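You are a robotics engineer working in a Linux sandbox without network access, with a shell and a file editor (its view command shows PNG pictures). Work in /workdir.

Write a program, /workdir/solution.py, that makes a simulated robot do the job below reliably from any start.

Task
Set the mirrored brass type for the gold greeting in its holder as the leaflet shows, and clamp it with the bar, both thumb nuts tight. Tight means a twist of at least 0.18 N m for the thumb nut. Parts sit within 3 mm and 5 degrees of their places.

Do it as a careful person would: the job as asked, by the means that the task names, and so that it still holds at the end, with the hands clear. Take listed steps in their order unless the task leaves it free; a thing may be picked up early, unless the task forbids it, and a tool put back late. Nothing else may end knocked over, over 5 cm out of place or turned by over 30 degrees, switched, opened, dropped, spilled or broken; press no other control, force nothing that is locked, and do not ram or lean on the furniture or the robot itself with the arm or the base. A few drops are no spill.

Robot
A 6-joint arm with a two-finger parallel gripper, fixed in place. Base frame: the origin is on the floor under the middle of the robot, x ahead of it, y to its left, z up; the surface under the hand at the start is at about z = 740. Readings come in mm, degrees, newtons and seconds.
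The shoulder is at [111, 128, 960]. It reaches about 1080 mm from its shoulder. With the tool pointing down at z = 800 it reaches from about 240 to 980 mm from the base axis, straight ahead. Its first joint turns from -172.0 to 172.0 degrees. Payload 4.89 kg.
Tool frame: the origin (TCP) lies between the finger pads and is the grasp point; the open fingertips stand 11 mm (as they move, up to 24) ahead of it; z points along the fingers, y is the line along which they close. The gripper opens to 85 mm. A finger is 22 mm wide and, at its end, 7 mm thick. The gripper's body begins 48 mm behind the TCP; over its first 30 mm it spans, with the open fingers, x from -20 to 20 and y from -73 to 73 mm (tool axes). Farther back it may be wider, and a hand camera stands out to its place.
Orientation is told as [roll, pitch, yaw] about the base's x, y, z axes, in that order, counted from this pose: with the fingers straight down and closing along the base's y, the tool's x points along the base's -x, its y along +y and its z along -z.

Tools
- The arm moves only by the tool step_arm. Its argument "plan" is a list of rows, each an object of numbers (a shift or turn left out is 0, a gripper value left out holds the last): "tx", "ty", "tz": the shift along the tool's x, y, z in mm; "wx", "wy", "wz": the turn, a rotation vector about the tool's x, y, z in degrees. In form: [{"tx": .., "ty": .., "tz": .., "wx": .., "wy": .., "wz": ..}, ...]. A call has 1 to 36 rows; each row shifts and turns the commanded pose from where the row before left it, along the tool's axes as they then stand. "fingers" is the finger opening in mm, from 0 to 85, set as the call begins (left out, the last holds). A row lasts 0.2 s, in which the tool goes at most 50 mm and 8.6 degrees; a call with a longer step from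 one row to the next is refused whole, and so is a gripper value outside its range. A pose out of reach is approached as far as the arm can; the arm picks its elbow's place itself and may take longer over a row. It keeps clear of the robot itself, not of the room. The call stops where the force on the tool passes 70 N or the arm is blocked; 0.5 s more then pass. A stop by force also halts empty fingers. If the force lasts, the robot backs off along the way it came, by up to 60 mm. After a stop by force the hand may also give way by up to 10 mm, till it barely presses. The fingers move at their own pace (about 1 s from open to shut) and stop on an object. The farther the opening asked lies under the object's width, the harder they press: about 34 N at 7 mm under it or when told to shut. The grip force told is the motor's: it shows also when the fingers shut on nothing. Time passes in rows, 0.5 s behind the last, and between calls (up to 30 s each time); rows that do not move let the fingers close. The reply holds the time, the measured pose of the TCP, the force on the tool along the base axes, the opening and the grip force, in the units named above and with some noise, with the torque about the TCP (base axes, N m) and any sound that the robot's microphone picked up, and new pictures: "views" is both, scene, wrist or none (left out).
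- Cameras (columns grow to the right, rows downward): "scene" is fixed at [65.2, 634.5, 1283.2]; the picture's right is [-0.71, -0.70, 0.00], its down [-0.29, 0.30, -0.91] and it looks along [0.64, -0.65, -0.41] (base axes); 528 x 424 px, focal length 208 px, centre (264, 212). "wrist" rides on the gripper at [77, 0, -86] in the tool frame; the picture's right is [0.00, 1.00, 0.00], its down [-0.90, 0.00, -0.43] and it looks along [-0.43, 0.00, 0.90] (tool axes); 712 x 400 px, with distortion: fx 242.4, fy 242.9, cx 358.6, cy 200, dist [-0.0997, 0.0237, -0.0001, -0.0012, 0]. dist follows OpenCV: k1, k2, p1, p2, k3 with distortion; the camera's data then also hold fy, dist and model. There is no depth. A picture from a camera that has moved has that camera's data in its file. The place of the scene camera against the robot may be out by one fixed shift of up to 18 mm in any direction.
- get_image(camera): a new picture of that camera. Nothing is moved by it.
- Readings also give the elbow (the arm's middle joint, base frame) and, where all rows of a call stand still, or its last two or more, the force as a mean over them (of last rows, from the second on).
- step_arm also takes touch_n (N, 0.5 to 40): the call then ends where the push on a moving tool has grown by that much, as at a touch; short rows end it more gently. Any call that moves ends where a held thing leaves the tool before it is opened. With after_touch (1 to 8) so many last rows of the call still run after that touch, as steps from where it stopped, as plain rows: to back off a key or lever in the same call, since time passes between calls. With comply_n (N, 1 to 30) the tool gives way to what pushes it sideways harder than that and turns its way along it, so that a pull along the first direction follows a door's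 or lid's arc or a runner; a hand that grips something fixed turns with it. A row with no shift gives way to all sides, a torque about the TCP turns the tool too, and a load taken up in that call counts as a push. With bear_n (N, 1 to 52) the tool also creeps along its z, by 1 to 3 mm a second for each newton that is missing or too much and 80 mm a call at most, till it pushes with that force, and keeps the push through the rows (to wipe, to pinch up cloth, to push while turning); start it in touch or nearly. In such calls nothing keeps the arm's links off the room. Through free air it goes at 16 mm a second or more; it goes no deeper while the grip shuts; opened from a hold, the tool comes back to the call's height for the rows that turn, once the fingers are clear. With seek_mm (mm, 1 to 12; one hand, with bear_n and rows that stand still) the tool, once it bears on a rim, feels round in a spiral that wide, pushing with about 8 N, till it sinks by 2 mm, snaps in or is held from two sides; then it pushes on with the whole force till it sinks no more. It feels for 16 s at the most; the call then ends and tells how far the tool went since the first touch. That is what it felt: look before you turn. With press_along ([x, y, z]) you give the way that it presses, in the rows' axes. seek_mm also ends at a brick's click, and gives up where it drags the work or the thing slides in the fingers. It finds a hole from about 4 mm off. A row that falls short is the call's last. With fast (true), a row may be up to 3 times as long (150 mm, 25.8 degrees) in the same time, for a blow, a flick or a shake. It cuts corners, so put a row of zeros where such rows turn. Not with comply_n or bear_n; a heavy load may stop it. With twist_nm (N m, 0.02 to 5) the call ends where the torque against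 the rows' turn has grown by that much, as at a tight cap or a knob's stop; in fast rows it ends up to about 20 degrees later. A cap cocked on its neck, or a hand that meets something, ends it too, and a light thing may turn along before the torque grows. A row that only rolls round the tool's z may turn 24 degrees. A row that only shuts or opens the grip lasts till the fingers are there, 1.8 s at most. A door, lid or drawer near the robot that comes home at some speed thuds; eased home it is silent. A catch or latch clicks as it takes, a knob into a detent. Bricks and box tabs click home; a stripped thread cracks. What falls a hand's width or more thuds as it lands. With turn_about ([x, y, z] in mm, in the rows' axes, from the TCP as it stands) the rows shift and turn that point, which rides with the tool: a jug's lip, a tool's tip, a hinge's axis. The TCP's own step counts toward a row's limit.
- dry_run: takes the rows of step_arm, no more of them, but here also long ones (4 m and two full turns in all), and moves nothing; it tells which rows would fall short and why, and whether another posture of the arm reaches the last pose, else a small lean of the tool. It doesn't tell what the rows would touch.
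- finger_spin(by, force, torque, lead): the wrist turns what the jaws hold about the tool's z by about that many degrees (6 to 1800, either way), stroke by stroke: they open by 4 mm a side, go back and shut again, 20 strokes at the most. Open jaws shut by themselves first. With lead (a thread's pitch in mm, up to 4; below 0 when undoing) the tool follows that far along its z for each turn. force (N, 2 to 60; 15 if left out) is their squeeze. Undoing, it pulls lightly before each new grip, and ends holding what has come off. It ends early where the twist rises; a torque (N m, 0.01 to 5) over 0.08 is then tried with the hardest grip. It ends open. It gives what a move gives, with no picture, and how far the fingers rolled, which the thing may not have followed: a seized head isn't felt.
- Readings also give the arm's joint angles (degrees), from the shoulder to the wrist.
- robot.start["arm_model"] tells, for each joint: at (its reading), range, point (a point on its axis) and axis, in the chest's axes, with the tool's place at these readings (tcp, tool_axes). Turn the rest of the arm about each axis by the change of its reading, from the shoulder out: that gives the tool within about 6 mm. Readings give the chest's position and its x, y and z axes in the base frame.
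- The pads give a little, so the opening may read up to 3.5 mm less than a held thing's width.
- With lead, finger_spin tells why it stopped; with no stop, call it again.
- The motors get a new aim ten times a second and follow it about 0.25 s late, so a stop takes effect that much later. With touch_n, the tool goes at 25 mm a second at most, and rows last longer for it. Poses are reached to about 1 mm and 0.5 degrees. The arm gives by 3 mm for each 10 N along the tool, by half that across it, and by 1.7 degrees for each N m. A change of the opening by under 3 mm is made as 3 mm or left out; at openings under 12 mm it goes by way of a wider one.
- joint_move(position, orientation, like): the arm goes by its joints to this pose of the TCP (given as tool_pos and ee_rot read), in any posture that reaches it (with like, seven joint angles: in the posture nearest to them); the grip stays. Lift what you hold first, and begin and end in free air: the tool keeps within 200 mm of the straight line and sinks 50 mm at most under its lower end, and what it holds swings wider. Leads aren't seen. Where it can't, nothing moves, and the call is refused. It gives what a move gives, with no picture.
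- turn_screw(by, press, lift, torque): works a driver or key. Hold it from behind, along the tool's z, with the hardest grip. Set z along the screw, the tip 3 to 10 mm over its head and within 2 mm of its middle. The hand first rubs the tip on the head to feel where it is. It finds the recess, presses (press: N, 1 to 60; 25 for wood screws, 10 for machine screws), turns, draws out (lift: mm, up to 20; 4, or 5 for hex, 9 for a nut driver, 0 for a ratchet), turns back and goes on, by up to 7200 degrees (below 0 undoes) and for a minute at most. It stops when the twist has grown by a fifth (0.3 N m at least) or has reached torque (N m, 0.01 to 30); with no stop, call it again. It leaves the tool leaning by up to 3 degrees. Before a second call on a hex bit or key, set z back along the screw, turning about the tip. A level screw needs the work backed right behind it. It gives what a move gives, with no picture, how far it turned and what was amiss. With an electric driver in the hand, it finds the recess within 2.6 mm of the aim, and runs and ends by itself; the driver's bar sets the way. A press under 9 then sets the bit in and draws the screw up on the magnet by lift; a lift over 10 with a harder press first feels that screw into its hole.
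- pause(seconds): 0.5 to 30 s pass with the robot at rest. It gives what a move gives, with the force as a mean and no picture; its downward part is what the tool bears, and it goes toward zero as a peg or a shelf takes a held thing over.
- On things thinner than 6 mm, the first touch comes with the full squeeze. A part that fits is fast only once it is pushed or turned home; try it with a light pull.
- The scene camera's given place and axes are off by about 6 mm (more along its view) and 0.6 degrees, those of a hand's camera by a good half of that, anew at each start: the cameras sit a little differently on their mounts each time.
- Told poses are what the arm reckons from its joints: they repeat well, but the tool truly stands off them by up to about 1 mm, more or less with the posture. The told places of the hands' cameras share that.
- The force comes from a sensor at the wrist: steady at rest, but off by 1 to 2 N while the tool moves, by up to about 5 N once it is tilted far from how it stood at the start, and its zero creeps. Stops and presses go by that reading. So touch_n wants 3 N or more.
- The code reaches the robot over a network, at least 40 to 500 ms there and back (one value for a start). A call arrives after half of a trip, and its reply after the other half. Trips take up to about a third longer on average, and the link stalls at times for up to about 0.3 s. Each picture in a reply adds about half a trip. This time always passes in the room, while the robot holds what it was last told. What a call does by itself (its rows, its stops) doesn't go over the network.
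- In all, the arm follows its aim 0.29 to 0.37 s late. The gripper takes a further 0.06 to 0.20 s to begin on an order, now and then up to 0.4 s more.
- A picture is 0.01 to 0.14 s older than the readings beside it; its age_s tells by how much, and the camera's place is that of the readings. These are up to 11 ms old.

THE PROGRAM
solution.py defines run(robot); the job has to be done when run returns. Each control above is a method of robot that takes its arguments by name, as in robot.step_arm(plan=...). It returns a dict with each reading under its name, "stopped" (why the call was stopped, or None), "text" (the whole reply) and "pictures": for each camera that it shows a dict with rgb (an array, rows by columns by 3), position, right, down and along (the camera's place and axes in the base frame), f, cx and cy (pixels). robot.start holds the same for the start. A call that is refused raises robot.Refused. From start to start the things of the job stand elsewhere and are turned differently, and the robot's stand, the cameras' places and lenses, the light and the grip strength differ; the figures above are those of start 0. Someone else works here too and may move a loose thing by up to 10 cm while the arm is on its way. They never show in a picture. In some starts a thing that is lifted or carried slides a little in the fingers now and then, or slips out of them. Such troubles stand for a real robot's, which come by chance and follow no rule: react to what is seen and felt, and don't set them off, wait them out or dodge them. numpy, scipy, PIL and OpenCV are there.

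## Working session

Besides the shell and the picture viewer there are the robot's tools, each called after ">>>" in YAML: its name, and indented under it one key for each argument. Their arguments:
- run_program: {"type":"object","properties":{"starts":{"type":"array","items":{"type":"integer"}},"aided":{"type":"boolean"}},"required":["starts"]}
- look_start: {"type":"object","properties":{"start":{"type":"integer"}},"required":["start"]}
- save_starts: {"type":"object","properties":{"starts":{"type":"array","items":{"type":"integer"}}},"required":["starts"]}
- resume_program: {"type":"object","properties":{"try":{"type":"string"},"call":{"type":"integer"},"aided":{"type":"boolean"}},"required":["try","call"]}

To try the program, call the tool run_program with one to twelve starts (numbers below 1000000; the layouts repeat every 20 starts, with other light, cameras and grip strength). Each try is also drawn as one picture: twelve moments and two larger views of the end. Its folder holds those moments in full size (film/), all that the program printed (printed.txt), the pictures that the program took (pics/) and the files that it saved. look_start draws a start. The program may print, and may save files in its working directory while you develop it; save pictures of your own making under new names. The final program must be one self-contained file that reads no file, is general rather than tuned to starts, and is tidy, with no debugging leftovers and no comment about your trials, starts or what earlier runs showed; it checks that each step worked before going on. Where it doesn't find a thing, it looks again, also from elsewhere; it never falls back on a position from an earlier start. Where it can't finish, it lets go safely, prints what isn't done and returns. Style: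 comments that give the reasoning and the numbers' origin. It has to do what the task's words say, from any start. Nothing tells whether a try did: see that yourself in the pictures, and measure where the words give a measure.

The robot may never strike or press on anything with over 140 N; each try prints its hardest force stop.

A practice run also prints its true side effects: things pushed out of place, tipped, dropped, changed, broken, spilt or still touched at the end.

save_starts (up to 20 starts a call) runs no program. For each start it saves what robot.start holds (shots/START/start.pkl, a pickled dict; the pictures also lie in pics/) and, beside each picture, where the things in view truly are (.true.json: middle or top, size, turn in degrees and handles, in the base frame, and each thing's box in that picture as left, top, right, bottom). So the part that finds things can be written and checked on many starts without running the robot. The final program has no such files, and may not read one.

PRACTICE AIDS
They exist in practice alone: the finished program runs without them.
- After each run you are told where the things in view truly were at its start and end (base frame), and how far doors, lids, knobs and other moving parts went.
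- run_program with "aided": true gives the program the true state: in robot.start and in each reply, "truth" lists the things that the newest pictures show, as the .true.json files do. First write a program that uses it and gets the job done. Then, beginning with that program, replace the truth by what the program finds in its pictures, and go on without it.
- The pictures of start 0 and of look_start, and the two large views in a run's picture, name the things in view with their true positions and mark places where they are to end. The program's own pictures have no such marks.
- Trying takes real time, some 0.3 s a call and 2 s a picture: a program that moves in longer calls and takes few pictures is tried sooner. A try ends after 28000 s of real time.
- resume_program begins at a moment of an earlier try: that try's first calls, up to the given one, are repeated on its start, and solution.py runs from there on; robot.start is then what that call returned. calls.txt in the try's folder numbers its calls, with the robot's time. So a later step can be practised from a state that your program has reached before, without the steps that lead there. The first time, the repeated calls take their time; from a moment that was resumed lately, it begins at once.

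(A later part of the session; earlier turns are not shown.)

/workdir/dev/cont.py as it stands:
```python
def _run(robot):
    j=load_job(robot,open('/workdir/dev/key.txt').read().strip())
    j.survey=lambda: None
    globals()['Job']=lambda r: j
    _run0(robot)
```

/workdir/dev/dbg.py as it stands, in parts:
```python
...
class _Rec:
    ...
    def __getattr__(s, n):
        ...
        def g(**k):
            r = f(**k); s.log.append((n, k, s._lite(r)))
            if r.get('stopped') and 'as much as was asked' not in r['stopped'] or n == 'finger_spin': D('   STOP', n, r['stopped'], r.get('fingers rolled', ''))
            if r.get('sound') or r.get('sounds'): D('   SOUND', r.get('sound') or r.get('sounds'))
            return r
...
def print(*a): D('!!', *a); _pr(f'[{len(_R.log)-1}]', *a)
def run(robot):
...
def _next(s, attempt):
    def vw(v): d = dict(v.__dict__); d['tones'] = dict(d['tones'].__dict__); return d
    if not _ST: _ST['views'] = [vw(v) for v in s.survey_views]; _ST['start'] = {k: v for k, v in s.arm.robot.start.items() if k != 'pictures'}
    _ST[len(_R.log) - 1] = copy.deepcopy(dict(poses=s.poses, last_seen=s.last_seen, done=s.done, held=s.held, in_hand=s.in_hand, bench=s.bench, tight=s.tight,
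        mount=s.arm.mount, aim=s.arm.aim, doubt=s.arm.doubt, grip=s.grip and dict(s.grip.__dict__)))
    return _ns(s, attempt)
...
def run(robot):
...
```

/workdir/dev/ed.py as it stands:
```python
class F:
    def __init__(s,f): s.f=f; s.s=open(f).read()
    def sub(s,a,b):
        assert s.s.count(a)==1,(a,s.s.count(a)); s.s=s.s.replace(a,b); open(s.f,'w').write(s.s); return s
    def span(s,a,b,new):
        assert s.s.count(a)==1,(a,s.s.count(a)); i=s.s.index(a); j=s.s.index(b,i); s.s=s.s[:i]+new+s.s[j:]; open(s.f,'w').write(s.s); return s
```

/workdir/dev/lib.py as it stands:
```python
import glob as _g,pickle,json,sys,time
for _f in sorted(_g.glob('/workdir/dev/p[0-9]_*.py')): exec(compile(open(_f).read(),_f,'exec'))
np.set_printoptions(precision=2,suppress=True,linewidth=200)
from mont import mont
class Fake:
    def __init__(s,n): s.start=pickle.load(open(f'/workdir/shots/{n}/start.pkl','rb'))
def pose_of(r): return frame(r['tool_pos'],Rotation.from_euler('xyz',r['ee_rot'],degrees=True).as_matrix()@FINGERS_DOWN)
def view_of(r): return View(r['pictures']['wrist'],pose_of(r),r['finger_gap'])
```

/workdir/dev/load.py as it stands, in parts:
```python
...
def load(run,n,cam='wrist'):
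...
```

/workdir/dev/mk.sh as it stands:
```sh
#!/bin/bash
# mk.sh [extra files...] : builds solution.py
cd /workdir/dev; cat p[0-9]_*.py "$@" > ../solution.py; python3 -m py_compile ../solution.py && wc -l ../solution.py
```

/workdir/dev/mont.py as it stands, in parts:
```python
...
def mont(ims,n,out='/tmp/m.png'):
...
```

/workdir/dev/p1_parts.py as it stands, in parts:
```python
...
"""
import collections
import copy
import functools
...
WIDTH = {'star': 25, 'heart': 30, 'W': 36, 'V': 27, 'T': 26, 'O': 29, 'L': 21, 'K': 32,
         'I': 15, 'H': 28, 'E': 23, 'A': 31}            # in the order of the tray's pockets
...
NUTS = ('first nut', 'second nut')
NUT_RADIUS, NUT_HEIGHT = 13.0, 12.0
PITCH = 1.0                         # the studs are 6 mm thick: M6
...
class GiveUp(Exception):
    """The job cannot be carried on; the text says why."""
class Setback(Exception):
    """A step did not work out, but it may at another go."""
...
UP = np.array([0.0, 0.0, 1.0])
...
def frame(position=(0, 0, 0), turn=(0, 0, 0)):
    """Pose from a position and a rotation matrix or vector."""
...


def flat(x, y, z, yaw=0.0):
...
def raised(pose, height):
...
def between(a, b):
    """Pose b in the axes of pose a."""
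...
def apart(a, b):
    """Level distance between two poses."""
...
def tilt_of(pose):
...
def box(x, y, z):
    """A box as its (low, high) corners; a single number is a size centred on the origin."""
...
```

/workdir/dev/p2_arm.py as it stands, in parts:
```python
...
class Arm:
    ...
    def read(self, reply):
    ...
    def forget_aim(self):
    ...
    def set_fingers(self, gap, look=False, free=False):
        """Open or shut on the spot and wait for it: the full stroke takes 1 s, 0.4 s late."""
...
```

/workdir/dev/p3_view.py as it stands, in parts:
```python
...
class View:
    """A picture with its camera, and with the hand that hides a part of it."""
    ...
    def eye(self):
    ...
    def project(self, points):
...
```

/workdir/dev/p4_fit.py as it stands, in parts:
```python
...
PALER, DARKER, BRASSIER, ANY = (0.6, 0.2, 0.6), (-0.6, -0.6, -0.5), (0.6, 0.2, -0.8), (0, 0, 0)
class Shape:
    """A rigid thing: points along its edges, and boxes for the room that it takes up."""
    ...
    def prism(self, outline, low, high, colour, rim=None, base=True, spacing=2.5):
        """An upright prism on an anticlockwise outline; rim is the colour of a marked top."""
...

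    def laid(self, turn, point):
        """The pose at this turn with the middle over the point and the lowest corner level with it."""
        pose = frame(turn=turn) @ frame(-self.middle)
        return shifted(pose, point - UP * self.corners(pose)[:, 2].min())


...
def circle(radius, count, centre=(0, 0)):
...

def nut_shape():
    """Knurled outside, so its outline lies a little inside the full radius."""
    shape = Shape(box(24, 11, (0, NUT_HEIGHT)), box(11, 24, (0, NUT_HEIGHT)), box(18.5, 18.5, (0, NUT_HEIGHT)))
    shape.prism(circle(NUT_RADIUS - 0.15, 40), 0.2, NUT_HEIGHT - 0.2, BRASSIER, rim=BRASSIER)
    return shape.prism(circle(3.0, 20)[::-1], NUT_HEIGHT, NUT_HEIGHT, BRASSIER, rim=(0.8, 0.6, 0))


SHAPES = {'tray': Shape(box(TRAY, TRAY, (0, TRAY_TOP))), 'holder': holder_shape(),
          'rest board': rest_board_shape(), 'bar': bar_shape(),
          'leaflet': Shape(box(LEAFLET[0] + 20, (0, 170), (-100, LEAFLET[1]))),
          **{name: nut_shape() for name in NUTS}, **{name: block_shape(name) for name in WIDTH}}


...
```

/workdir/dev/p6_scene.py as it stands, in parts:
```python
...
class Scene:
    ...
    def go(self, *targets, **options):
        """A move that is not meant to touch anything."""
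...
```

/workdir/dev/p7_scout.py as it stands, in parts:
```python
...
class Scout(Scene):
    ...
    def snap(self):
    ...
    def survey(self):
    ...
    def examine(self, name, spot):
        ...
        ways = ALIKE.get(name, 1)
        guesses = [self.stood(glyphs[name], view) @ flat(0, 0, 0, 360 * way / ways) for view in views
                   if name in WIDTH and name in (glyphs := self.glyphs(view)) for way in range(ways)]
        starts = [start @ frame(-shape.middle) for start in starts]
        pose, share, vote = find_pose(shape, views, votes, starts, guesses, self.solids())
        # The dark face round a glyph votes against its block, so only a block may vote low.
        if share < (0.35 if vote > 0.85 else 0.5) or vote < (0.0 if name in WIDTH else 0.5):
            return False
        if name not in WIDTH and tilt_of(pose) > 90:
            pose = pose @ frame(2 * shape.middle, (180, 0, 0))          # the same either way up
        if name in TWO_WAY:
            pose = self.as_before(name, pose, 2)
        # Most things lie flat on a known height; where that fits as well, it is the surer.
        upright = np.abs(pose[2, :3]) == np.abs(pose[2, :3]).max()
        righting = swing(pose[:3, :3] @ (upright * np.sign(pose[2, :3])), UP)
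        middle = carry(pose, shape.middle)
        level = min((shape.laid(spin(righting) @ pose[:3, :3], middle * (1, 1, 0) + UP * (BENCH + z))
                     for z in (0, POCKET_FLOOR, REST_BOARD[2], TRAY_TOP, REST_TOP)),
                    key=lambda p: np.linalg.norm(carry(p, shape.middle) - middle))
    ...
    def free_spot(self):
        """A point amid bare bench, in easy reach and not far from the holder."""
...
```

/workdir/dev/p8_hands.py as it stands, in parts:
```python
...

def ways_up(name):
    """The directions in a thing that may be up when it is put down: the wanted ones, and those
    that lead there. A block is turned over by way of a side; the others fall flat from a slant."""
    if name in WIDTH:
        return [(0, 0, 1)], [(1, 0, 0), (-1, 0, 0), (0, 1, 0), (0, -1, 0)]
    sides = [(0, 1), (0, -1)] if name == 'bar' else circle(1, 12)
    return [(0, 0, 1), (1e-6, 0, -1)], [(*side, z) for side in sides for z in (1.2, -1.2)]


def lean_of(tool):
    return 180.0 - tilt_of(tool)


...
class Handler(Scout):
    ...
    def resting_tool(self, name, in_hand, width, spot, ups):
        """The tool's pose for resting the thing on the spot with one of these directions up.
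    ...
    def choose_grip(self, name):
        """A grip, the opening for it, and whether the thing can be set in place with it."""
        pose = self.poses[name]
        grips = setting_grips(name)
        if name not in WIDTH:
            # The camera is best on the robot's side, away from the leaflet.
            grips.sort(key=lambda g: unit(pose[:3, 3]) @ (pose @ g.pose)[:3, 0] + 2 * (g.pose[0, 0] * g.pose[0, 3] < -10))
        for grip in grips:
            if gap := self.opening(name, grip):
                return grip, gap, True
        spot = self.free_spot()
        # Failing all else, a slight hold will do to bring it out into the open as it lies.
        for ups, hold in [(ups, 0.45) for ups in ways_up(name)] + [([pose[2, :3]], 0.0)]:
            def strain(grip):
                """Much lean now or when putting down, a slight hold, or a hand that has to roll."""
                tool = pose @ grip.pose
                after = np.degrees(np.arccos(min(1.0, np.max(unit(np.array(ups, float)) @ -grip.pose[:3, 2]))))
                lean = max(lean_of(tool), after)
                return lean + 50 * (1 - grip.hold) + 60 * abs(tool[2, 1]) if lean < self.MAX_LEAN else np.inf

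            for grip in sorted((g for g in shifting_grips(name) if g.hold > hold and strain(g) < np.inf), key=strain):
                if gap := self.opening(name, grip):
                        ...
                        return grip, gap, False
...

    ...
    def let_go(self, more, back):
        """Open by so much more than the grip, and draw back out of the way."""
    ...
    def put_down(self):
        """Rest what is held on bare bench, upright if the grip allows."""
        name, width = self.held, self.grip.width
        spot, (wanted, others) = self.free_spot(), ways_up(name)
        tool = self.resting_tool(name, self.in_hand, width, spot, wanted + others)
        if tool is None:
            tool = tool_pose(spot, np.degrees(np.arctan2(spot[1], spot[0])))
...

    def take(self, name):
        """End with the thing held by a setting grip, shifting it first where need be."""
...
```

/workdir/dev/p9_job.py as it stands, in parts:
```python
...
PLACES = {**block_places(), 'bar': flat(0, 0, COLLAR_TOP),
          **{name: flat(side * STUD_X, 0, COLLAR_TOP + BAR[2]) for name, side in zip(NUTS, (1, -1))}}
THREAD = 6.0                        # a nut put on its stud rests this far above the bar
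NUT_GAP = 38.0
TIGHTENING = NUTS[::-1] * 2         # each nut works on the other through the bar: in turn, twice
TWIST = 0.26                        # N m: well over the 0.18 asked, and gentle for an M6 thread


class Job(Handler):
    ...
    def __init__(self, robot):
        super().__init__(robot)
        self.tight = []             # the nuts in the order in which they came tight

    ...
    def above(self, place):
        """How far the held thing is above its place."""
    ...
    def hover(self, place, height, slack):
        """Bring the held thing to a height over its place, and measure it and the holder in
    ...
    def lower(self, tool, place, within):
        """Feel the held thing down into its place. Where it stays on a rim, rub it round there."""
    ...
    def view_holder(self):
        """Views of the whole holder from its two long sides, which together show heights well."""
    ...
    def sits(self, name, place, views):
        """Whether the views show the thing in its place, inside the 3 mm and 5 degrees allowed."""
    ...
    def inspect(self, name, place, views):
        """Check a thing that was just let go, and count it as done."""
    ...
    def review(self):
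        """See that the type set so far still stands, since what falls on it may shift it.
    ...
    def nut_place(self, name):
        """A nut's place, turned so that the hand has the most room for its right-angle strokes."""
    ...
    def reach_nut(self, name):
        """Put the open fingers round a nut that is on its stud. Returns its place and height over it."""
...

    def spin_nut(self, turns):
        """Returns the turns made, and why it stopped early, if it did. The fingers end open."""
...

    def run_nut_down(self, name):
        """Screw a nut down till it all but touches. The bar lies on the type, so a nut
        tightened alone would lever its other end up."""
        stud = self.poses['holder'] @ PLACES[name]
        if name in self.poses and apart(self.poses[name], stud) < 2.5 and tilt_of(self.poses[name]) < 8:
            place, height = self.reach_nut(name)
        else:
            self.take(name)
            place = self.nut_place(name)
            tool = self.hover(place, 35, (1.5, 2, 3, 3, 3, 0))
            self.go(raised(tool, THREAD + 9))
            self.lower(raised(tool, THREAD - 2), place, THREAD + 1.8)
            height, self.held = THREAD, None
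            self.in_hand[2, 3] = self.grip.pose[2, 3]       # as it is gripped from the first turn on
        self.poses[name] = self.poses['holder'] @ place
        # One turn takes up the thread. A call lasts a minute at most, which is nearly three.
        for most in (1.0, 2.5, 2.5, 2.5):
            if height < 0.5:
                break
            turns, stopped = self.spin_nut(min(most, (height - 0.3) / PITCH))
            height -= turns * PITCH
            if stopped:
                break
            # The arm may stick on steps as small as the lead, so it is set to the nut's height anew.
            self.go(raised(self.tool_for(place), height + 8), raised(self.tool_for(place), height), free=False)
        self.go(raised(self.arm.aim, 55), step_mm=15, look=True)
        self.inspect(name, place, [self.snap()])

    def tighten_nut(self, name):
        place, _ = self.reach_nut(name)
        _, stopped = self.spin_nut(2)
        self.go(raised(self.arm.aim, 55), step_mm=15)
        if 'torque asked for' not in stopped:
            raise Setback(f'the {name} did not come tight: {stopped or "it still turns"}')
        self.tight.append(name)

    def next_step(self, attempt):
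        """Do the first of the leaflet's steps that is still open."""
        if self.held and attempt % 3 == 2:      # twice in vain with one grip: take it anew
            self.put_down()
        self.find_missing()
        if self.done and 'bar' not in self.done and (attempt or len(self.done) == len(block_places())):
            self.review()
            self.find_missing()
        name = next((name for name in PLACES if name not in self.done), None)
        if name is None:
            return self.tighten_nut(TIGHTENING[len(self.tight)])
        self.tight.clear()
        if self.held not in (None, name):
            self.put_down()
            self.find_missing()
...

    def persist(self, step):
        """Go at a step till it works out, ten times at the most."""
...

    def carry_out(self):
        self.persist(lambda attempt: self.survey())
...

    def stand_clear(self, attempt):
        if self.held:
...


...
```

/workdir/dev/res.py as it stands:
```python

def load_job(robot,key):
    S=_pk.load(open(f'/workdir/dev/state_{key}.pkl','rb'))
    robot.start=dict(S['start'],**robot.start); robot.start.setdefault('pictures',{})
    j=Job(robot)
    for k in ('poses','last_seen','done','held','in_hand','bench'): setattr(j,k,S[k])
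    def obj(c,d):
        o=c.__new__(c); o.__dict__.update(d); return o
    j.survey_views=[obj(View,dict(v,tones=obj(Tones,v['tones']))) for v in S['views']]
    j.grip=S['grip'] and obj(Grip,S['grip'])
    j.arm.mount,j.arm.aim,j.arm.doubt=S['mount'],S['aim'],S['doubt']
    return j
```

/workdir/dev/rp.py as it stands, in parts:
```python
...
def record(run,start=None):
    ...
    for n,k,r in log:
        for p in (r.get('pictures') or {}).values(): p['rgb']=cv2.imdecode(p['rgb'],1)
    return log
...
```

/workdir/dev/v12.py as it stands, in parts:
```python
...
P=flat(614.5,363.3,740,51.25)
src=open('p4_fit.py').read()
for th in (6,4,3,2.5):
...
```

```bash
cd /workdir/dev && cat rp.py mont.py | head -60; python3 - <<'EOF'
from rp import *
log=record(32,3); ims=[]
for i,(n,k,r) in enumerate(log):
    T=r.get('truth')
    if T and 'wrist' in (r.get('pictures') or {}) and i in (16,26,27,29,38,39,41,47,56,57,69,72,78,87):
        T=T.get('things',[]) if isinstance(T,dict) else T
        v=View(r['pictures']['wrist'])
        N=[t for t in T if 'nut' in t['name']]
        t=min(N,key=lambda t:np.linalg.norm(np.array(t['centre'])-v.eye))
        px=v.project(np.array([t['centre']]))[0]
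        im=cv2.getRectSubPix(r['pictures']['wrist']['rgb'][:,:,::-1].copy(),(80,80),tuple(map(float,px)))
        im=cv2.resize(im,None,fx=3.5,fy=3.5,interpolation=cv2.INTER_CUBIC)
        cv2.putText(im,f"{i} tilt {t['tilt']}",(5,20),0,0.6,(255,255,255),2); ims.append(im)
mont(ims,5)
EOF
```

```text
# replay helpers
from lib import *
import glob
def rundir(run,start=None):
    return sorted(glob.glob(f'/workdir/runs/{run:03d}_start{"*" if start is None else start}'))[0]
def record(run,start=None):
    log=pickle.load(open(rundir(run,start)+'/rec.pkl','rb'))
    for n,k,r in log:
        for p in (r.get('pictures') or {}).values(): p['rgb']=cv2.imdecode(p['rgb'],1)
    return log
class End(BaseException): pass
class Replay:
    class Refused(Exception): pass
    def __init__(s,log,stop=None): s.log=log; s.start=log[0][2]; s.i=0; s.stop=stop or len(log)-1
    def __getattr__(s,n):
        def g(**k):
            if s.i>=s.stop: raise End()
            s.i+=1; assert s.log[s.i][0]==n,(s.i,n,s.log[s.i][0]); return s.log[s.i][2]
        return g
import cv2,numpy as np,glob,sys
def mont(ims,n,out='/tmp/m.png'):
    ims=list(ims)
    while len(ims)%n: ims.append(ims[0]*0)
    cv2.imwrite(out,np.vstack([np.hstack(ims[i:i+n]) for i in range(0,len(ims),n)]))
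```

View /tmp/m.png

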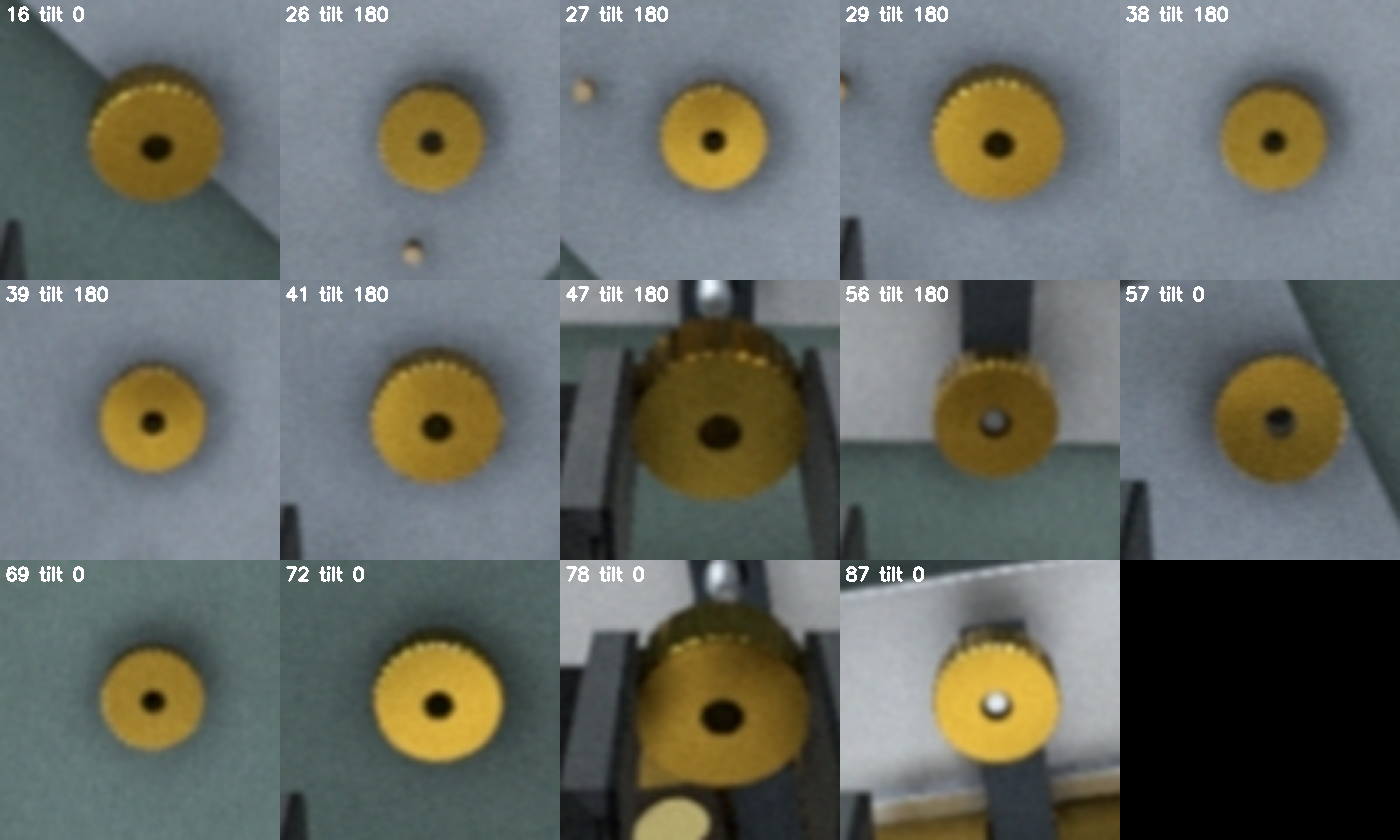

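```bash
cd /workdir/dev && for f in ../runs/02[0-9]*/log.txt ../runs/03*/log.txt; do awk '/run_nut_down/{n=1} /tighten_nut|set_block|fit_bar|put_down/{n=0} n&&/feel|seek/{print FILENAME, $0}' $f | cut -c9-110; done | head -40
cp -r . /tmp/bak5 2>/dev/null
python3 - <<'EOF'
from ed import F
F('p1_parts.py').sub("import collections\n","")
F('p4_fit.py').span('def nut_shape','SHAPES =','''def nut_shape():
    """Knurled outside, so its outline lies a little inside the full radius."""
    shape = Shape(box(24, 11, (0, NUT_HEIGHT)), box(11, 24, (0, NUT_HEIGHT)), box(18.5, 18.5, (0, NUT_HEIGHT)))
    shape.prism(circle(NUT_RADIUS - 0.15, 40), 0.2, NUT_HEIGHT - 0.2, BRASSIER, rim=BRASSIER)
    shape.prism(circle(3.0, 20)[::-1], NUT_HEIGHT, NUT_HEIGHT, BRASSIER, rim=(0.8, 0.6, 0))
    # Its underside looks just like its top.
    mirrored = shape.rows * ((1, 1, -1) * 4 + (1,) * 4) + NUT_HEIGHT * np.eye(16)[2]
    shape.rows = np.vstack([shape.rows, mirrored])
    return shape


''').sub('''    def laid(self, turn, point):''','''    def turned_over(self, pose):
        return pose @ frame(2 * self.middle, (180, 0, 0))

    def laid(self, turn, point):''')
F('p7_scout.py').sub('''        if name not in WIDTH and tilt_of(pose) > 90:
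            pose = pose @ frame(2 * shape.middle, (180, 0, 0))          # the same either way up
''','''        # Bar and nuts look the same either way up; a nut is taken to lie much as it last did.
        if name not in WIDTH and pose[:3, 2] @ (UP + 2 * (name in NUTS) * self.last_seen[name][:3, 2]) < 0:
            pose = shape.turned_over(pose)
''')
F('p8_hands.py').span('def ways_up','def lean_of','''def ways_up(name):
    """The directions in a thing that may be up when it is put down: first the wanted ones, then
    those that lead there. Bar and nuts fall flat from a slant; turning over goes by way of a side."""
    if name in WIDTH:
        return [(0, 0, 1)], [(1, 0, 0), (-1, 0, 0), (0, 1, 0), (0, -1, 0)]
    if name in NUTS:
        return [(0, 0, 1)], *([(*side, z) for side in circle(1, 36)] for z in (1.2, 0))
    return [(0, 0, 1), (1e-6, 0, -1)], [(0, y, z) for y in (1, -1) for z in (1.2, -1.2)]


''').sub('''        spot, (wanted, others) = self.free_spot(), ways_up(name)
        tool = self.resting_tool(name, self.in_hand, width, spot, wanted + others)
''','''        spot = self.free_spot()
        tool = self.resting_tool(name, self.in_hand, width, spot, sum(ways_up(name), []))
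''')
F('p9_job.py').sub('''TWIST = 0.26                        # N m: well over the 0.18 asked, and gentle for an M6 thread
''','''TWIST, LEAST_TWIST = 0.26, 0.2      # N m: over the 0.18 asked, and gentle for an M6 thread
''').sub('''            self.lower(raised(tool, THREAD - 2), place, THREAD + 1.8)
''','''            self.lower(raised(tool, THREAD - 2), place, THREAD + 1.8)
            if self.above(place) < THREAD / 2:
                self.in_hand = SHAPES[name].turned_over(self.in_hand)
                self.go(raised(tool, 25), step_mm=6)
                self.put_down()
                raise Setback(f'the {name} does not take the thread this way up')
''').span('    def spin_nut','    def run_nut_down','').sub('''            turns, stopped = self.spin_nut(min(most, (height - 0.3) / PITCH))
            height -= turns * PITCH
            if stopped:
                break
''','''            turns = min(most, (height - 0.3) / PITCH)
            arm.read(arm.robot.finger_spin(by=360.0 * turns, lead=PITCH, torque=LEAST_TWIST, force=20))
            arm.forget_aim()
            height -= PITCH * abs(arm.reply['fingers rolled']) / 360
            if arm.reply['stopped']:
                break
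''').sub('''        stud = self.poses['holder'] @ PLACES[name]
''','''        arm, stud = self.arm, self.poses['holder'] @ PLACES[name]
''').sub('''        self.go(raised(self.arm.aim, 55), step_mm=15, look=True)
        self.inspect(name, place, [self.snap()])''','''        self.go(raised(arm.aim, 55), step_mm=15, look=True)
        self.inspect(name, place, [self.snap()])''').span('    def tighten_nut','    def next_step','''    def tighten_nut(self, name):
        """Right-angle strokes at full squeeze, till the wrist feels the nut stand up to the twist.

        The pads slip at about 0.012 N m for each newton of squeeze, so a weak grip never gets
        to the full twist. It takes the nut as far as it can, and is then held to the least."""
        arm = self.arm
        self.reach_nut(name)
        start = arm.aim @ flat(0, 0, 0, -45)
        for twist in [TWIST] * 5 + [LEAST_TWIST] * 3:
            self.go(start)
            arm.set_fingers(0)
            # Slowly, since the stop comes a third of a second late.
            stopped = arm.run([start @ flat(0, 0, 0, a) for a in range(3, 91, 3)], free=False, twist_nm=twist)
            arm.set_fingers(NUT_GAP)
            if stopped:
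                break
        self.go(raised(arm.aim, 55), step_mm=15)
        if 'torque grew' not in (stopped or ''):
            raise Setback(f'the {name} did not come tight: {stopped or "it still turns"}')
        self.tight.append(name)

''')
EOF
sed -i "s/if r.get('stopped') and 'as much as was asked' not in r\['stopped'\] or n == 'finger_spin': D('   STOP', n, r\['stopped'\], r.get('fingers rolled', ''))/if r.get('stopped') and 'as much as was asked' not in r['stopped'] or n == 'finger_spin' or 'twist_nm' in k: D('   STOP', n, (r['stopped'] or '')[:70], r.get('fingers rolled', ''), k.get('twist_nm', ''), r['moment'][2], r['gripper_force'])/" dbg.py; grep -n STOP dbg.py
python3 st2.py 32 3 41; python3 - <<'EOF'
import pickle
A=pickle.load(open('/workdir/runs/032_start3/states.pkl','rb')); print([k for k in A])
EOF
./mk.sh dbg.py res.py cont.py
```

```text
022_start0/log.txt [210]    feel True [0.7 0.2 6.2] yaw -140.13 F [-0.9 -0.3  1.3] M [ 0.8 -1.1 -0.1] 
022_start6/log.txt [274]    feel True [-0.3 -0.6  6.2] yaw 179.99 F [ 0.  -0.5  0.4] M [ 0.3 -0.2  0. 
022_start6/log.txt [288]    feel True [-0.5 -0.4  6.3] yaw 179.97 F [ 0.4 -0.2  1.1] M [-0.2  0.4  0. 
022_start7/log.txt [217]    feel True [ 0.2 -0.3  6.6] yaw -100.33 F [-0.6  0.4  0.1] M [ 0.8 -1.3  0.
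022_start7/log.txt [231]    feel True [ 0.7 -0.2  6.4] yaw -179.86 F [-0.5 -0.4  0.3] M [ 0.9 -1.2  0.
023_start8/log.txt [250]    feel True [-0.1 -0.   6.5] yaw 179.75 F [ 0.2 -1.2 -0.5] M [1.3 0.4 0.4] g
023_start9/log.txt [198]    feel True [0.3 0.2 6.4] yaw -120.00 F [-0.4  0.3  0. ] M [-0.1 -1.9  0.3] 
023_start9/log.txt [214]    feel True [0.3 0.5 7. ] yaw 40.20 F [-0.6  0.4 -0.1] M [-0.5 -1.4  0.2] ga
030_start3/log.txt [122]    feel True [-0.2 -0.3  9.2] yaw 20.04 F [ 1.  -0.4  2.2] M [-0.2  1.3 -0.3]
030_start3/log.txt [123]    seek True [0.5 0.1 3.2] yaw 20.64 F [1.1 0.6 2. ] M [ 0.2  1.1 -0.1] gap 2
031_start3/log.txt [24]    feel True [0.8 0.1 5.2] yaw 20.39 F [1.3 0.2 1.1] M [-0.7 -0.4  0.1] gap 25
032_start3/log.txt [49]    feel False [ 0.6 -0.1  1.4] yaw -60.00 F [-0.2 -0.3  1.1] M [ 0.6 -0.4  0.1
18:            if r.get('stopped') and 'as much as was asked' not in r['stopped'] or n == 'finger_spin' or 'twist_nm' in k: D('   STOP', n, (r['stopped'] or '')[:70], r.get('fingers rolled', ''), k.get('twist_nm', ''), r['moment'][2], r['gripper_force'])
32_3_36 resume at 256 ['star', 'W', 'I', 'T', 'H', 'L', 'O', 'V', 'E', 'heart', 'bar'] None
['views', 'start', 0, 15, 24, 36, 56]
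2046 ../solution.py
```

```bash
cd /workdir/dev && python3 - <<'EOF'
from ed import F
F('p9_job.py').span('    def run_nut_down','        # One turn takes up','''    def run_nut_down(self, name):
        """Screw a nut down till it all but touches. The bar lies on the type, so a nut
        tightened alone would lever its other end up."""
        arm, stud = self.arm, self.poses['holder'] @ PLACES[name]
        if name in self.poses and apart(self.poses[name], stud) < 2.5 and tilt_of(self.poses[name]) < 8:
            place, height = self.reach_nut(name)
            # The thread takes a nut one way up only; the other way up, it drops onto the bar.
            if height < THREAD / 2 and name not in self.screwed:
                self.poses[name] = SHAPES[name].turned_over(self.poses['holder'] @ place)
                raise Setback(f'the {name} has to be turned over')
        else:
            self.take(name)
            place = self.nut_place(name)
            tool = self.hover(place, 35, (1.5, 2, 3, 3, 3, 0))
            self.go(raised(tool, THREAD + 9))
            self.lower(raised(tool, THREAD - 2), place, THREAD + 1.8)
            if self.above(place) < THREAD - 2:
                self.let_go(12, 30)
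                self.poses[name] = stud
                raise Setback(f'the {name} went down past the start of the thread')
            height, self.held = THREAD, None
            self.in_hand[2, 3] = self.grip.pose[2, 3]       # as it is gripped from the first turn on
        self.poses[name] = self.poses['holder'] @ place
        self.screwed.add(name)
''').sub('''        self.tight = []             # the nuts''','''        self.screwed = set()        # the nuts that have been turned onto their threads
        self.tight = []             # the nuts''')
F('dbg.py').sub("tight=s.tight,","tight=s.tight, screwed=s.screwed,")
F('res.py').sub("    def obj(c,d):","    j.screwed=S.get('screwed',set()); j.tight=S.get('tight',[])\n    def obj(c,d):")
EOF
./mk.sh dbg.py res.py cont.py; cat key.txt
```

```text
2052 ../solution.py
32_3_36
```

>>> resume_program:
  try: "032_start3"
  call: 256

```text
start 3: the program ran to its end; ended at 1513 s after 164 calls; force stops 0; side effects: none; picture: runs/033_start3/film.png
truly, at the start (base frame, mm): type holder middle [663.0, 270.0, 760.0], turned -149.0 degrees; brass star block middle [528.0, 351.0, 763.0], turned -39.0 degrees; letter w block middle [435.0, 427.0, 763.0], turned -39.0 degrees; letter i block middle [632.0, 479.0, 763.0], turned -39.0 degrees; letter t block middle [580.0, 415.0, 763.0], turned -39.0 degrees; letter h block middle [586.0, 517.0, 763.0], turned -39.0 degrees; letter l block middle [487.0, 491.0, 763.0], turned -39.0 degrees; letter o block middle [534.0, 453.0, 763.0], turned -39.0 degrees; letter v block middle [389.0, 465.0, 763.0], turned -39.0 degrees; letter e block middle [539.0, 554.0, 763.0], turned -39.0 degrees; brass heart block middle [482.0, 389.0, 763.0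], turned -39.0 degrees; clamp bar middle [881.0, 133.0, 764.0], turned 46.0 degrees; thumb nut middle [1008.0, 132.0, 755.0], turned -34.0 degrees; thumb nut middle [971.0, 77.0, 755.0], turned 146.0 degrees
truly, at the end (base frame, mm): type holder middle [663.0, 270.0, 760.0], turned -149.0 degrees; brass star block middle [697.0, 317.0, 768.0], turned 31.0 degrees; letter w block middle [671.0, 301.0, 768.0], turned 31.0 degrees; letter i block middle [649.0, 288.0, 768.0], turned 31.0 degrees; letter t block middle [631.0, 278.0, 768.0], turned 31.0 degrees; letter h block middle [608.0, 264.0, 768.0], turned 31.0 degrees; letter l block middle [722.0, 279.0, 768.0], turned 31.0 degrees; letter o block middle [700.0, 267.0, 768.0], turned 31.0 degrees; letter v block middle [676.0, 252.0, 768.0], turned 31.0 degrees; letter e block middle [655.0, 240.0, 768.0], turned 31.0 degrees; brass heart block middle [631.0, 225.0, 768.0], turned 31.0 degrees; clamp bar middle [710.0, 202.0, 745.0], turned 30.0 degrees; thumb nut middle [573.0, 216.0, 776.0], turned 164.0 degrees; thumb nut middle [753.0, 324.0, 776.0], turned 152.0 degrees; leaflet middle [905.0, 466.0, 873.0], turned -45.0 degrees; clamp board middle [903.0, 113.0, 749.0], turned -44.0 degrees
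[164] The type is set and clamped, both nuts tight.
```

```bash
cd /workdir/dev && python3 - <<'EOF'
from ed import F
F('p9_job.py').span('    def carry_out','    def stand_clear','''    def check_all(self, attempt):
        """A last look; what is clearly seen to be amiss no longer counts as done."""
        self.review()
        views = self.view_holder()
        for name in ('bar', *NUTS):
            if not self.sits(name, between(self.poses['holder'], self.poses[name]), views):
                self.done.remove(name)

    def carry_out(self):
        self.persist(lambda attempt: self.survey())
        for _ in range(3 * (len(PLACES) + len(TIGHTENING))):
            self.persist(self.next_step)
            if len(self.tight) == len(TIGHTENING):
                return self.persist(self.check_all)
        raise GiveUp('the type does not stay in its place')

''')
EOF
cat > ex18.py <<'EOF'
def _run(robot):
    j=load_job(robot,open('/workdir/dev/key.txt').read().strip())
    j.survey=lambda: None
    while len(j.done)<11: j.persist(j.next_step)
    n=NUTS[0]
    j.poses[n]=SHAPES[n].turned_over(j.poses[n])
    globals()['Job']=lambda r: j
    _run0(robot)
EOF
echo -n 23_9_177 > key.txt; ./mk.sh dbg.py res.py ex18.py
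```

```text
2063 ../solution.py
```

>>> resume_program:
  try: "023_start9"
  call: 177
  aided: true

```text
start 9: the program ran to its end; ended at 1484 s after 175 calls; force stops 0; side effects: none; picture: runs/034_start9/film.png
truly, at the start (base frame, mm): type holder middle [677.0, 328.0, 760.0], turned -122.0 degrees; brass star block middle [472.0, 455.0, 763.0], turned -47.0 degrees; letter w block middle [389.0, 543.0, 763.0], turned -47.0 degrees; letter i block middle [591.0, 568.0, 763.0], turned -47.0 degrees; letter t block middle [531.0, 511.0, 763.0], turned -47.0 degrees; letter h block middle [550.0, 611.0, 763.0], turned -47.0 degrees; letter l block middle [449.0, 599.0, 763.0], turned -47.0 degrees; letter o block middle [490.0, 555.0, 763.0], turned -47.0 degrees; letter v block middle [348.0, 586.0, 763.0], turned -47.0 degrees; letter e block middle [509.0, 655.0, 763.0], turned -47.0 degrees; brass heart block middle [431.0, 499.0, 763.0], turned -47.0 degrees; clamp bar middle [838.0, 230.0, 764.0], turned 52.0 degrees; thumb nut middle [921.0, 263.0, 755.0], turned 80.0 degrees; thumb nut middle [824.0, 296.0, 752.0], turned 92.0 degrees; type board middle [470.0, 577.0, 746.0], turned -47.0 degrees
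truly, at the end (base frame, mm): type holder middle [677.0, 328.0, 760.0], turned -122.0 degrees; brass star block middle [687.0, 385.0, 768.0], turned 58.0 degrees; letter w block middle [671.0, 359.0, 768.0], turned 58.0 degrees; letter i block middle [657.0, 337.0, 768.0], turned 58.0 degrees; letter t block middle [646.0, 320.0, 768.0], turned 58.0 degrees; letter h block middle [632.0, 297.0, 768.0], turned 58.0 degrees; letter l block middle [726.0, 363.0, 768.0], turned 58.0 degrees; letter o block middle [713.0, 341.0, 768.0], turned 58.0 degrees; letter v block middle [698.0, 318.0, 768.0], turned 58.0 degrees; letter e block middle [684.0, 296.0, 768.0], turned 58.0 degrees; brass heart block middle [670.0, 274.0, 768.0], turned 58.0 degrees; clamp bar middle [678.0, 327.0, 765.0], turned 58.0 degrees; thumb nut middle [733.0, 417.0, 776.0], turned -26.0 degrees; thumb nut middle [622.0, 239.0, 776.0], turned -121.0 degrees; clamp board middle [862.0, 212.0, 749.0], turned -38.0 degrees; leaflet middle [871.0, 572.0, 873.0], turned -45.0 degrees
[57] Setback: the first nut went down past the start of the thread
[62] Setback: the first nut has to be turned over
[175] The type is set and clamped, both nuts tight.
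```

```bash
cd /workdir && cut -c1-170 runs/034*/log.txt | sed -n '/run_nut_down/,$p' | grep -v 'spot' | head -150
```

```text
[15] run_nut_down first nut t 655.30
[15]   grip [ -2.   11.4 -15.6] lean 40.00 42.00 False at [921.  263.1 761. ]
[16]    fit confirm first nut [ 0.   0.2 -0.7 -0.1  0.3 -0. ] 0.88
[21] put_down t 681.70
[24]    feel True [-354.2 -233.4  -11.2] yaw -18.02 F [-0.9  0.1  1.4] M [-1.3 -0.5  1.9] gap 25.20
[26] search first nut t 696.60
[27] examine first nut [746.1 -12.9 758. ] t 703.30
[30]    find_pose [743.1  -6.2 753.2] tilt 89.62 yaw -142.82 share 0.77 vote 0.8402928
[30]    fit examine ['first nut'] [-0.2  0.  -0.1 -0.  -0.3 -0. ] 0.72
[30]   grip [10.3 -8.6 14.3] lean 49.86 42.00 False at [743.1  -6.2 753.2]
[31]    fit confirm first nut [-0.8  0.5  0.2  0.2  0.2 -0. ] 0.73
[31]   grip [11.8 -9.9 16.6] lean 49.62 42.00 False at [743.4  -6.2 752.3]
[32]    fit confirm first nut [-0.4  0.4 -0.4  0.5  0.3 -0. ] 0.75
[37] put_down t 738.40
[40]    feel True [-356.8 -238.6  -21.5] yaw 151.57 F [-1.1  0.   1. ] M [-1.  -1.3  1.4] gap 25.20
[42] search first nut t 752.70
[43] examine first nut [742.5 -12.  758. ] t 756.10
[46]    find_pose [744.5 -12.5 740.4] tilt 1.77 yaw -70.83 share 0.92 vote 0.9654554
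[46]    fit examine ['first nut'] [-0.1  0.1  0.   0.   0.  -0.1] 0.93
[46]   grip [ 0.   0.  26.5] lean 0.00 42.00 True at [744.7 -12.2 740. ]
[47]    fit confirm first nut [-0.   0.3  0.   0.   0.   0.1] 0.83
[53]    fit hover first nut [ 0.1  0.2  0.1  0.7 -0.7  0. ] 0.79
[53]    fit follow_holder  [ 0.7 -1.2 -0.4  0.   0.   0. ] 0.99
[55]    feel False [-0.3  0.4  0.2] yaw -99.92 F [-0.9 -0.3 -0.1] M [ 0.7 -1.2  0.3] gap 25.90
[57] !! Setback: the first nut went down past the start of the thread
[57] recover t 800.80
[59] run_nut_down first nut t 804.10
[60]    fit reach_nut ['first nut'] [-0.2 -0.1 -0.9  0.   0.  -0. ] 0.78
[60]    fit reach_nut ['first nut'] [-0.3 -0.1 -5.5  0.   0.  -0. ] 0.78
[62] !! Setback: the first nut has to be turned over
[62] recover t 810.10
[64] run_nut_down first nut t 813.40
[64]   grip [-4.1  7.1 -7.5] lean 50.00 42.00 False at [733.7 417.1 782. ]
[65]    fit confirm first nut [-1.7  0.3 -1.   0.3  0.5 -0.1] 0.90
[70] put_down t 832.60
[73]    feel True [-360.6 -232.5  -10.8] yaw 21.76 F [-0.2 -0.4  1.1] M [-1.2 -0.6  1. ] gap 25.50
[75] search first nut t 848.20
[76] examine first nut [746.6 -34.8 758. ] t 851.50
[79]    find_pose [739.6 -33.3 755.1] tilt 91.44 yaw -101.91 share 0.62 vote 0.942429
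[79]    fit examine ['first nut'] [ 0.   0.3  0.6  1.  -0.   0. ] 0.60
[79]   grip [-10.3 -17.9  12.2] lean 38.39 31.00 False at [739.6 -33.3 755.1]
[81]    fit confirm first nut [ 0.5  0.9  0.8  0.8  0.2 -0. ] 0.82
[81]   grip [-19.4  -7.1  12.2] lean 35.07 42.00 False at [740.4 -33.  754.1]
[83]    fit confirm first nut [ 0.   0.5 -0.   0.4 -0.1 -0. ] 0.89
[88] put_down t 906.80
[92]    feel True [-358.3 -237.6  -20.6] yaw -28.32 F [-0.1  0.4  0.8] M [-1.9 -0.8  0.1] gap 25.90
[94] search first nut t 929.50
[95] examine first nut [746.2 -12.  758. ] t 936.30
[98]    find_pose [748.6 -12.4 740.3] tilt 1.45 yaw -110.95 share 0.92 vote 0.96701026
[98]    fit examine ['first nut'] [-0.   0.   0.  -0.   0.   0.1] 0.91
[98]   grip [ 0.   0.  26.5] lean 0.00 42.00 True at [748.8 -12.2 740. ]
[99]    fit confirm first nut [-0.3  0.1  0.   0.   0.  -0. ] 0.85
[105]    fit hover first nut [ 0.4  0.5 -0.   0.5  0.7  0. ] 0.68
[107]    feel True [ 0.8 -0.1  6. ] yaw -139.89 F [-0.9  0.6 -0.5] M [-0.  -1.4  0.6] gap 25.90
[108]    STOP finger_spin  360.00  0.03 0.10
[110]    STOP finger_spin  900.00  0.06 0.10
[112]    STOP finger_spin  792.00  0.03 0.10
[114]    fit sits first nut [ 0.  -0.2  0.9  1.2 -0.1 -0.1] 0.92
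[114] run_nut_down second nut t 1144.50
[114]   grip [ 0.   0.  26.5] lean 30.61 42.00 True at [826.7 294.3 747.6]
[115]    fit confirm second nut [-0.4  0.   0.6 -0.3 -0.3 -0. ] 0.97
[121]    fit hover second nut [ 0.2 -1.  -0.3  2.7 -0.2 -0. ] 0.87
[123]    feel True [0.3 0.4 6.8] yaw 39.87 F [-1.2  0.3 -0.3] M [ 0.3 -2.8  0.5] gap 25.50
[124]    STOP finger_spin  360.00  0.03 0.10
[126]    STOP finger_spin  900.00  0.03 0.10
[128]    STOP finger_spin  792.00  0.04 0.10
[130]    fit sits second nut [ 0.1  0.1  1.  -1.  -0.8 -0.1] 0.88
[130] tighten_nut second nut t 1336.30
[131]    fit reach_nut ['second nut'] [-0.1  0.1  0.8  0.   0.   0. ] 0.82
[131]    fit reach_nut ['second nut'] [-0.2  0.1 -3.9  0.   0.   0. ] 0.83
[136]    STOP step_arm   0.26 0.07 41.50
[140]    STOP step_arm   0.26 0.18 42.40
[144]    STOP step_arm stopped in row 10: the torque grew by the amount asked; the commanded   0.26 -0.14 41.90
[146] tighten_nut first nut t 1390.20
[147]    fit reach_nut ['first nut'] [-0.1 -0.   0.4  0.   0.   0. ] 0.83
[147]    fit reach_nut ['first nut'] [-0.2 -0.  -4.3  0.   0.   0. ] 0.84
[152]    STOP step_arm stopped in row 30: the torque grew by the amount asked; the commanded   0.26 0.02 41.70
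[154] tighten_nut second nut t 1417.40
[155]    fit reach_nut ['second nut'] [-0.1  0.1  0.2  0.   0.   0. ] 0.85
[155]    fit reach_nut ['second nut'] [-0.2  0.1 -4.5  0.   0.   0. ] 0.85
[160]    STOP step_arm stopped in row 3: the torque grew by the amount asked; the commanded p  0.26 -0.22 41.40
[162] tighten_nut first nut t 1435.80
[163]    fit reach_nut ['first nut'] [-0.1  0.1  0.2  0.   0.  -0. ] 0.79
[163]    fit reach_nut ['first nut'] [-0.2  0.1 -4.5  0.   0.  -0. ] 0.79
[168]    STOP step_arm stopped in row 3: the torque grew by the amount asked; the commanded p  0.26 -0.20 41.90
[170] review t 1454.10
[172]    fit follow_holder  [-0.5  1.2 -0.2  0.   0.  -0.1] 0.97
[174]    fit sits bar [-0.3 -1.3  0.7  0.3 -0.1  0. ] 0.76
[174]    fit sits first nut [0.3 0.5 0.8 0.5 1.3 0.1] 0.88
[174]    fit sits second nut [-0.1 -0.9  0.8  0.2  0.2 -0. ] 0.89
[175] !! The type is set and clamped, both nuts tight.
```

```bash
cd /workdir/dev && python3 - <<'EOF'
import pickle
for run,a,b in (('034_start9',131,174),('033_start3',100,164)):
    L=pickle.load(open(f'/workdir/runs/{run}/rec.pkl','rb'))
    for i,(n,k,r) in enumerate(L):
        if not a<=i<=b: continue
        T=r.get('truth'); o=''
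        if T and r.get('pictures'):
            T=T.get('things',[]) if isinstance(T,dict) else T
            o=[(t['centre'][0],t['yaw']) for t in T if 'nut' in t['name']]
        if 'twist_nm' in k or 'fingers' in k or o:
            print(i,{x:y for x,y in k.items() if x not in('plan','views')},r['ee_rot'][2],'M',r['moment'][2],'F',r['force'][:2],r['finger_gap'],(r['stopped'] or '')[11:18],o)
EOF
```

```text
131 {'fingers': 38.0} 18.2 M 0.04 F [-1.0, -0.6] 38.5  [(622.0, 87.0)]
135 {'fingers': 0.0} 63.1 M 0.06 F [-2.8, 0.8] 25.5  
136 {'twist_nm': 0.26} -26.8 M 0.07 F [-2.9, 3.3] 25.5  
137 {'fingers': 38.0} -26.8 M 0.03 F [-0.8, -1.2] 37.7  
139 {'fingers': 0.0} 63.1 M 0.06 F [-3.0, 0.8] 25.5  
140 {'twist_nm': 0.26} -26.5 M 0.18 F [-3.2, 0.8] 25.5  
141 {'fingers': 38.0} -26.5 M 0.05 F [-0.4, -0.4] 37.7  
143 {'fingers': 0.0} 63.4 M 0.03 F [-2.5, 0.7] 25.5  
144 {'twist_nm': 0.26} 35.9 M -0.14 F [-0.3, -0.4] 25.5 row 10: 
145 {'fingers': 38.0} 36.3 M 0.04 F [-0.1, -0.7] 37.7  
147 {'fingers': 38.0} 38.6 M 0.04 F [-1.4, -1.2] 37.7  [(733.0, 69.0)]
151 {'fingers': 0.0} 83.2 M 0.04 F [-2.6, -0.7] 25.2  
152 {'twist_nm': 0.26} -6.2 M 0.02 F [-0.7, -0.7] 25.2 row 30: 
153 {'fingers': 38.0} -6.1 M 0.05 F [-0.8, -0.8] 38.5  
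155 {'fingers': 38.0} 18.4 M 0.05 F [-0.7, -0.5] 38.5  [(622.0, -121.0)]
159 {'fingers': 0.0} 63.2 M 0.05 F [-3.5, 0.8] 25.9  
160 {'twist_nm': 0.26} 61.8 M -0.22 F [-0.9, 0.4] 25.9 row 3:  
161 {'fingers': 38.0} 62.9 M 0.03 F [-0.2, -0.5] 37.7  
163 {'fingers': 38.0} 38.7 M 0.03 F [-0.7, -1.1] 37.7  [(733.0, -20.0)]
167 {'fingers': 0.0} 83.4 M 0.05 F [1.0, -0.5] 25.2  
168 {'twist_nm': 0.26} 77.9 M -0.2 F [-1.3, -0.6] 25.2 row 3:  
169 {'fingers': 38.0} 78.6 M 0.04 F [-1.0, -0.9] 38.5  
171 {} -31.4 M 0.04 F [-0.8, -0.1] 38.5  [(733.0, -26.0), (622.0, -121.0)]
172 {} 148.2 M 0.04 F [-0.7, -0.6] 38.5  [(733.0, -26.0), (622.0, -121.0)]
173 {} -32.2 M 0.03 F [-0.8, -1.2] 38.5  [(733.0, -26.0), (622.0, -121.0)]
174 {} 148.3 M 0.03 F [-0.7, -1.0] 38.5  [(733.0, -26.0), (622.0, -121.0)]
100 {'fingers': 0.0} 76.4 M -0.02 F [0.8, 0.6] 25.2  
101 {'twist_nm': 0.26} -13.5 M 0.17 F [0.0, 3.0] 25.2  
102 {'fingers': 38.0} -13.5 M -0.03 F [0.0, 0.3] 38.4  
104 {'fingers': 0.0} 76.2 M -0.02 F [-0.1, 0.3] 25.2  
105 {'twist_nm': 0.2} 75.1 M -0.03 F [0.0, 0.3] 25.6 row 3:  
106 {'fingers': 38.0} 75.2 M -0.03 F [0.1, 0.4] 37.6  
108 {'fingers': 38.0} 11.5 M -0.02 F [1.0, 0.6] 37.6  
112 {'fingers': 0.0} 56.1 M 0.0 F [-1.6, 2.0] 25.2  
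113 {'twist_nm': 0.26} -33.4 M 0.18 F [0.7, 1.6] 25.2  
114 {'fingers': 38.0} -33.9 M -0.04 F [0.2, 0.1] 37.6  
116 {'fingers': 0.0} 56.4 M 0.01 F [-0.7, 1.4] 25.2  
117 {'twist_nm': 0.26} -33.5 M 0.16 F [0.7, 5.4] 25.2  
118 {'fingers': 38.0} -33.5 M -0.04 F [1.0, 0.6] 37.6  
120 {'fingers': 0.0} 56.1 M 0.0 F [0.1, 0.9] 25.2  
121 {'twist_nm': 0.26} -33.4 M 0.19 F [1.8, 4.3] 25.2  
122 {'fingers': 38.0} -33.9 M -0.04 F [0.3, 0.4] 37.6  
124 {'fingers': 0.0} 56.1 M -0.02 F [0.9, 0.3] 25.2  
125 {'twist_nm': 0.26} -33.6 M 0.22 F [1.7, 3.9] 25.2  
126 {'fingers': 38.0} -33.6 M -0.04 F [0.6, 0.6] 37.6  
128 {'fingers': 0.0} 56.3 M 0.02 F [-1.1, 1.3] 25.2  
129 {'twist_nm': 0.26} -33.5 M 0.19 F [1.0, 5.0] 25.2  
130 {'fingers': 38.0} -33.5 M -0.03 F [0.4, 0.3] 37.6  
132 {'fingers': 0.0} 56.2 M 0.0 F [1.2, -0.2] 25.2  
133 {'twist_nm': 0.2} 25.8 M -0.02 F [0.6, 1.1] 25.6 row 12: 
134 {'fingers': 38.0} 25.9 M -0.03 F [0.7, 0.4] 37.6  
136 {'fingers': 38.0} 31.1 M -0.03 F [0.5, 0.0] 37.6  
140 {'fingers': 0.0} 76.3 M 0.0 F [2.9, -0.3] 25.2  
141 {'twist_nm': 0.26} -13.1 M 0.16 F [0.5, 2.5] 25.2  
142 {'fingers': 38.0} -13.6 M -0.02 F [0.6, 0.4] 38.4  
144 {'fingers': 0.0} 76.5 M -0.01 F [2.2, -0.3] 25.2  
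145 {'twist_nm': 0.26} -13.6 M 0.16 F [0.7, 1.0] 25.2  
146 {'fingers': 38.0} -13.6 M -0.03 F [0.2, 0.2] 38.4  
148 {'fingers': 0.0} 76.4 M 0.02 F [1.7, -0.2] 25.2  
149 {'twist_nm': 0.26} -13.3 M 0.12 F [1.6, 0.7] 25.2  
150 {'fingers': 38.0} -13.8 M -0.03 F [0.5, 0.3] 38.4  
152 {'fingers': 0.0} 76.5 M -0.01 F [3.1, -0.3] 25.2  
153 {'twist_nm': 0.26} -13.4 M 0.13 F [0.8, 0.6] 25.2  
154 {'fingers': 38.0} -13.9 M -0.03 F [0.8, 0.3] 38.4  
156 {'fingers': 0.0} 76.2 M 0.01 F [2.9, -0.5] 25.2  
157 {'twist_nm': 0.26} -13.6 M 0.12 F [1.1, 0.4] 25.2  
158 {'fingers': 38.0} -13.6 M -0.04 F [0.9, 0.1] 38.4  
160 {'fingers': 0.0} 76.2 M -0.02 F [2.3, -0.4] 25.2  
161 {'twist_nm': 0.2} 74.7 M -0.09 F [1.2, 0.4] 25.2 row 3:  
162 {'fingers': 38.0} 74.9 M -0.02 F [0.7, 0.7] 37.6  
```

```bash
cd /workdir/dev
./mk.sh dbg.py
```

```text
2042 ../solution.py
```

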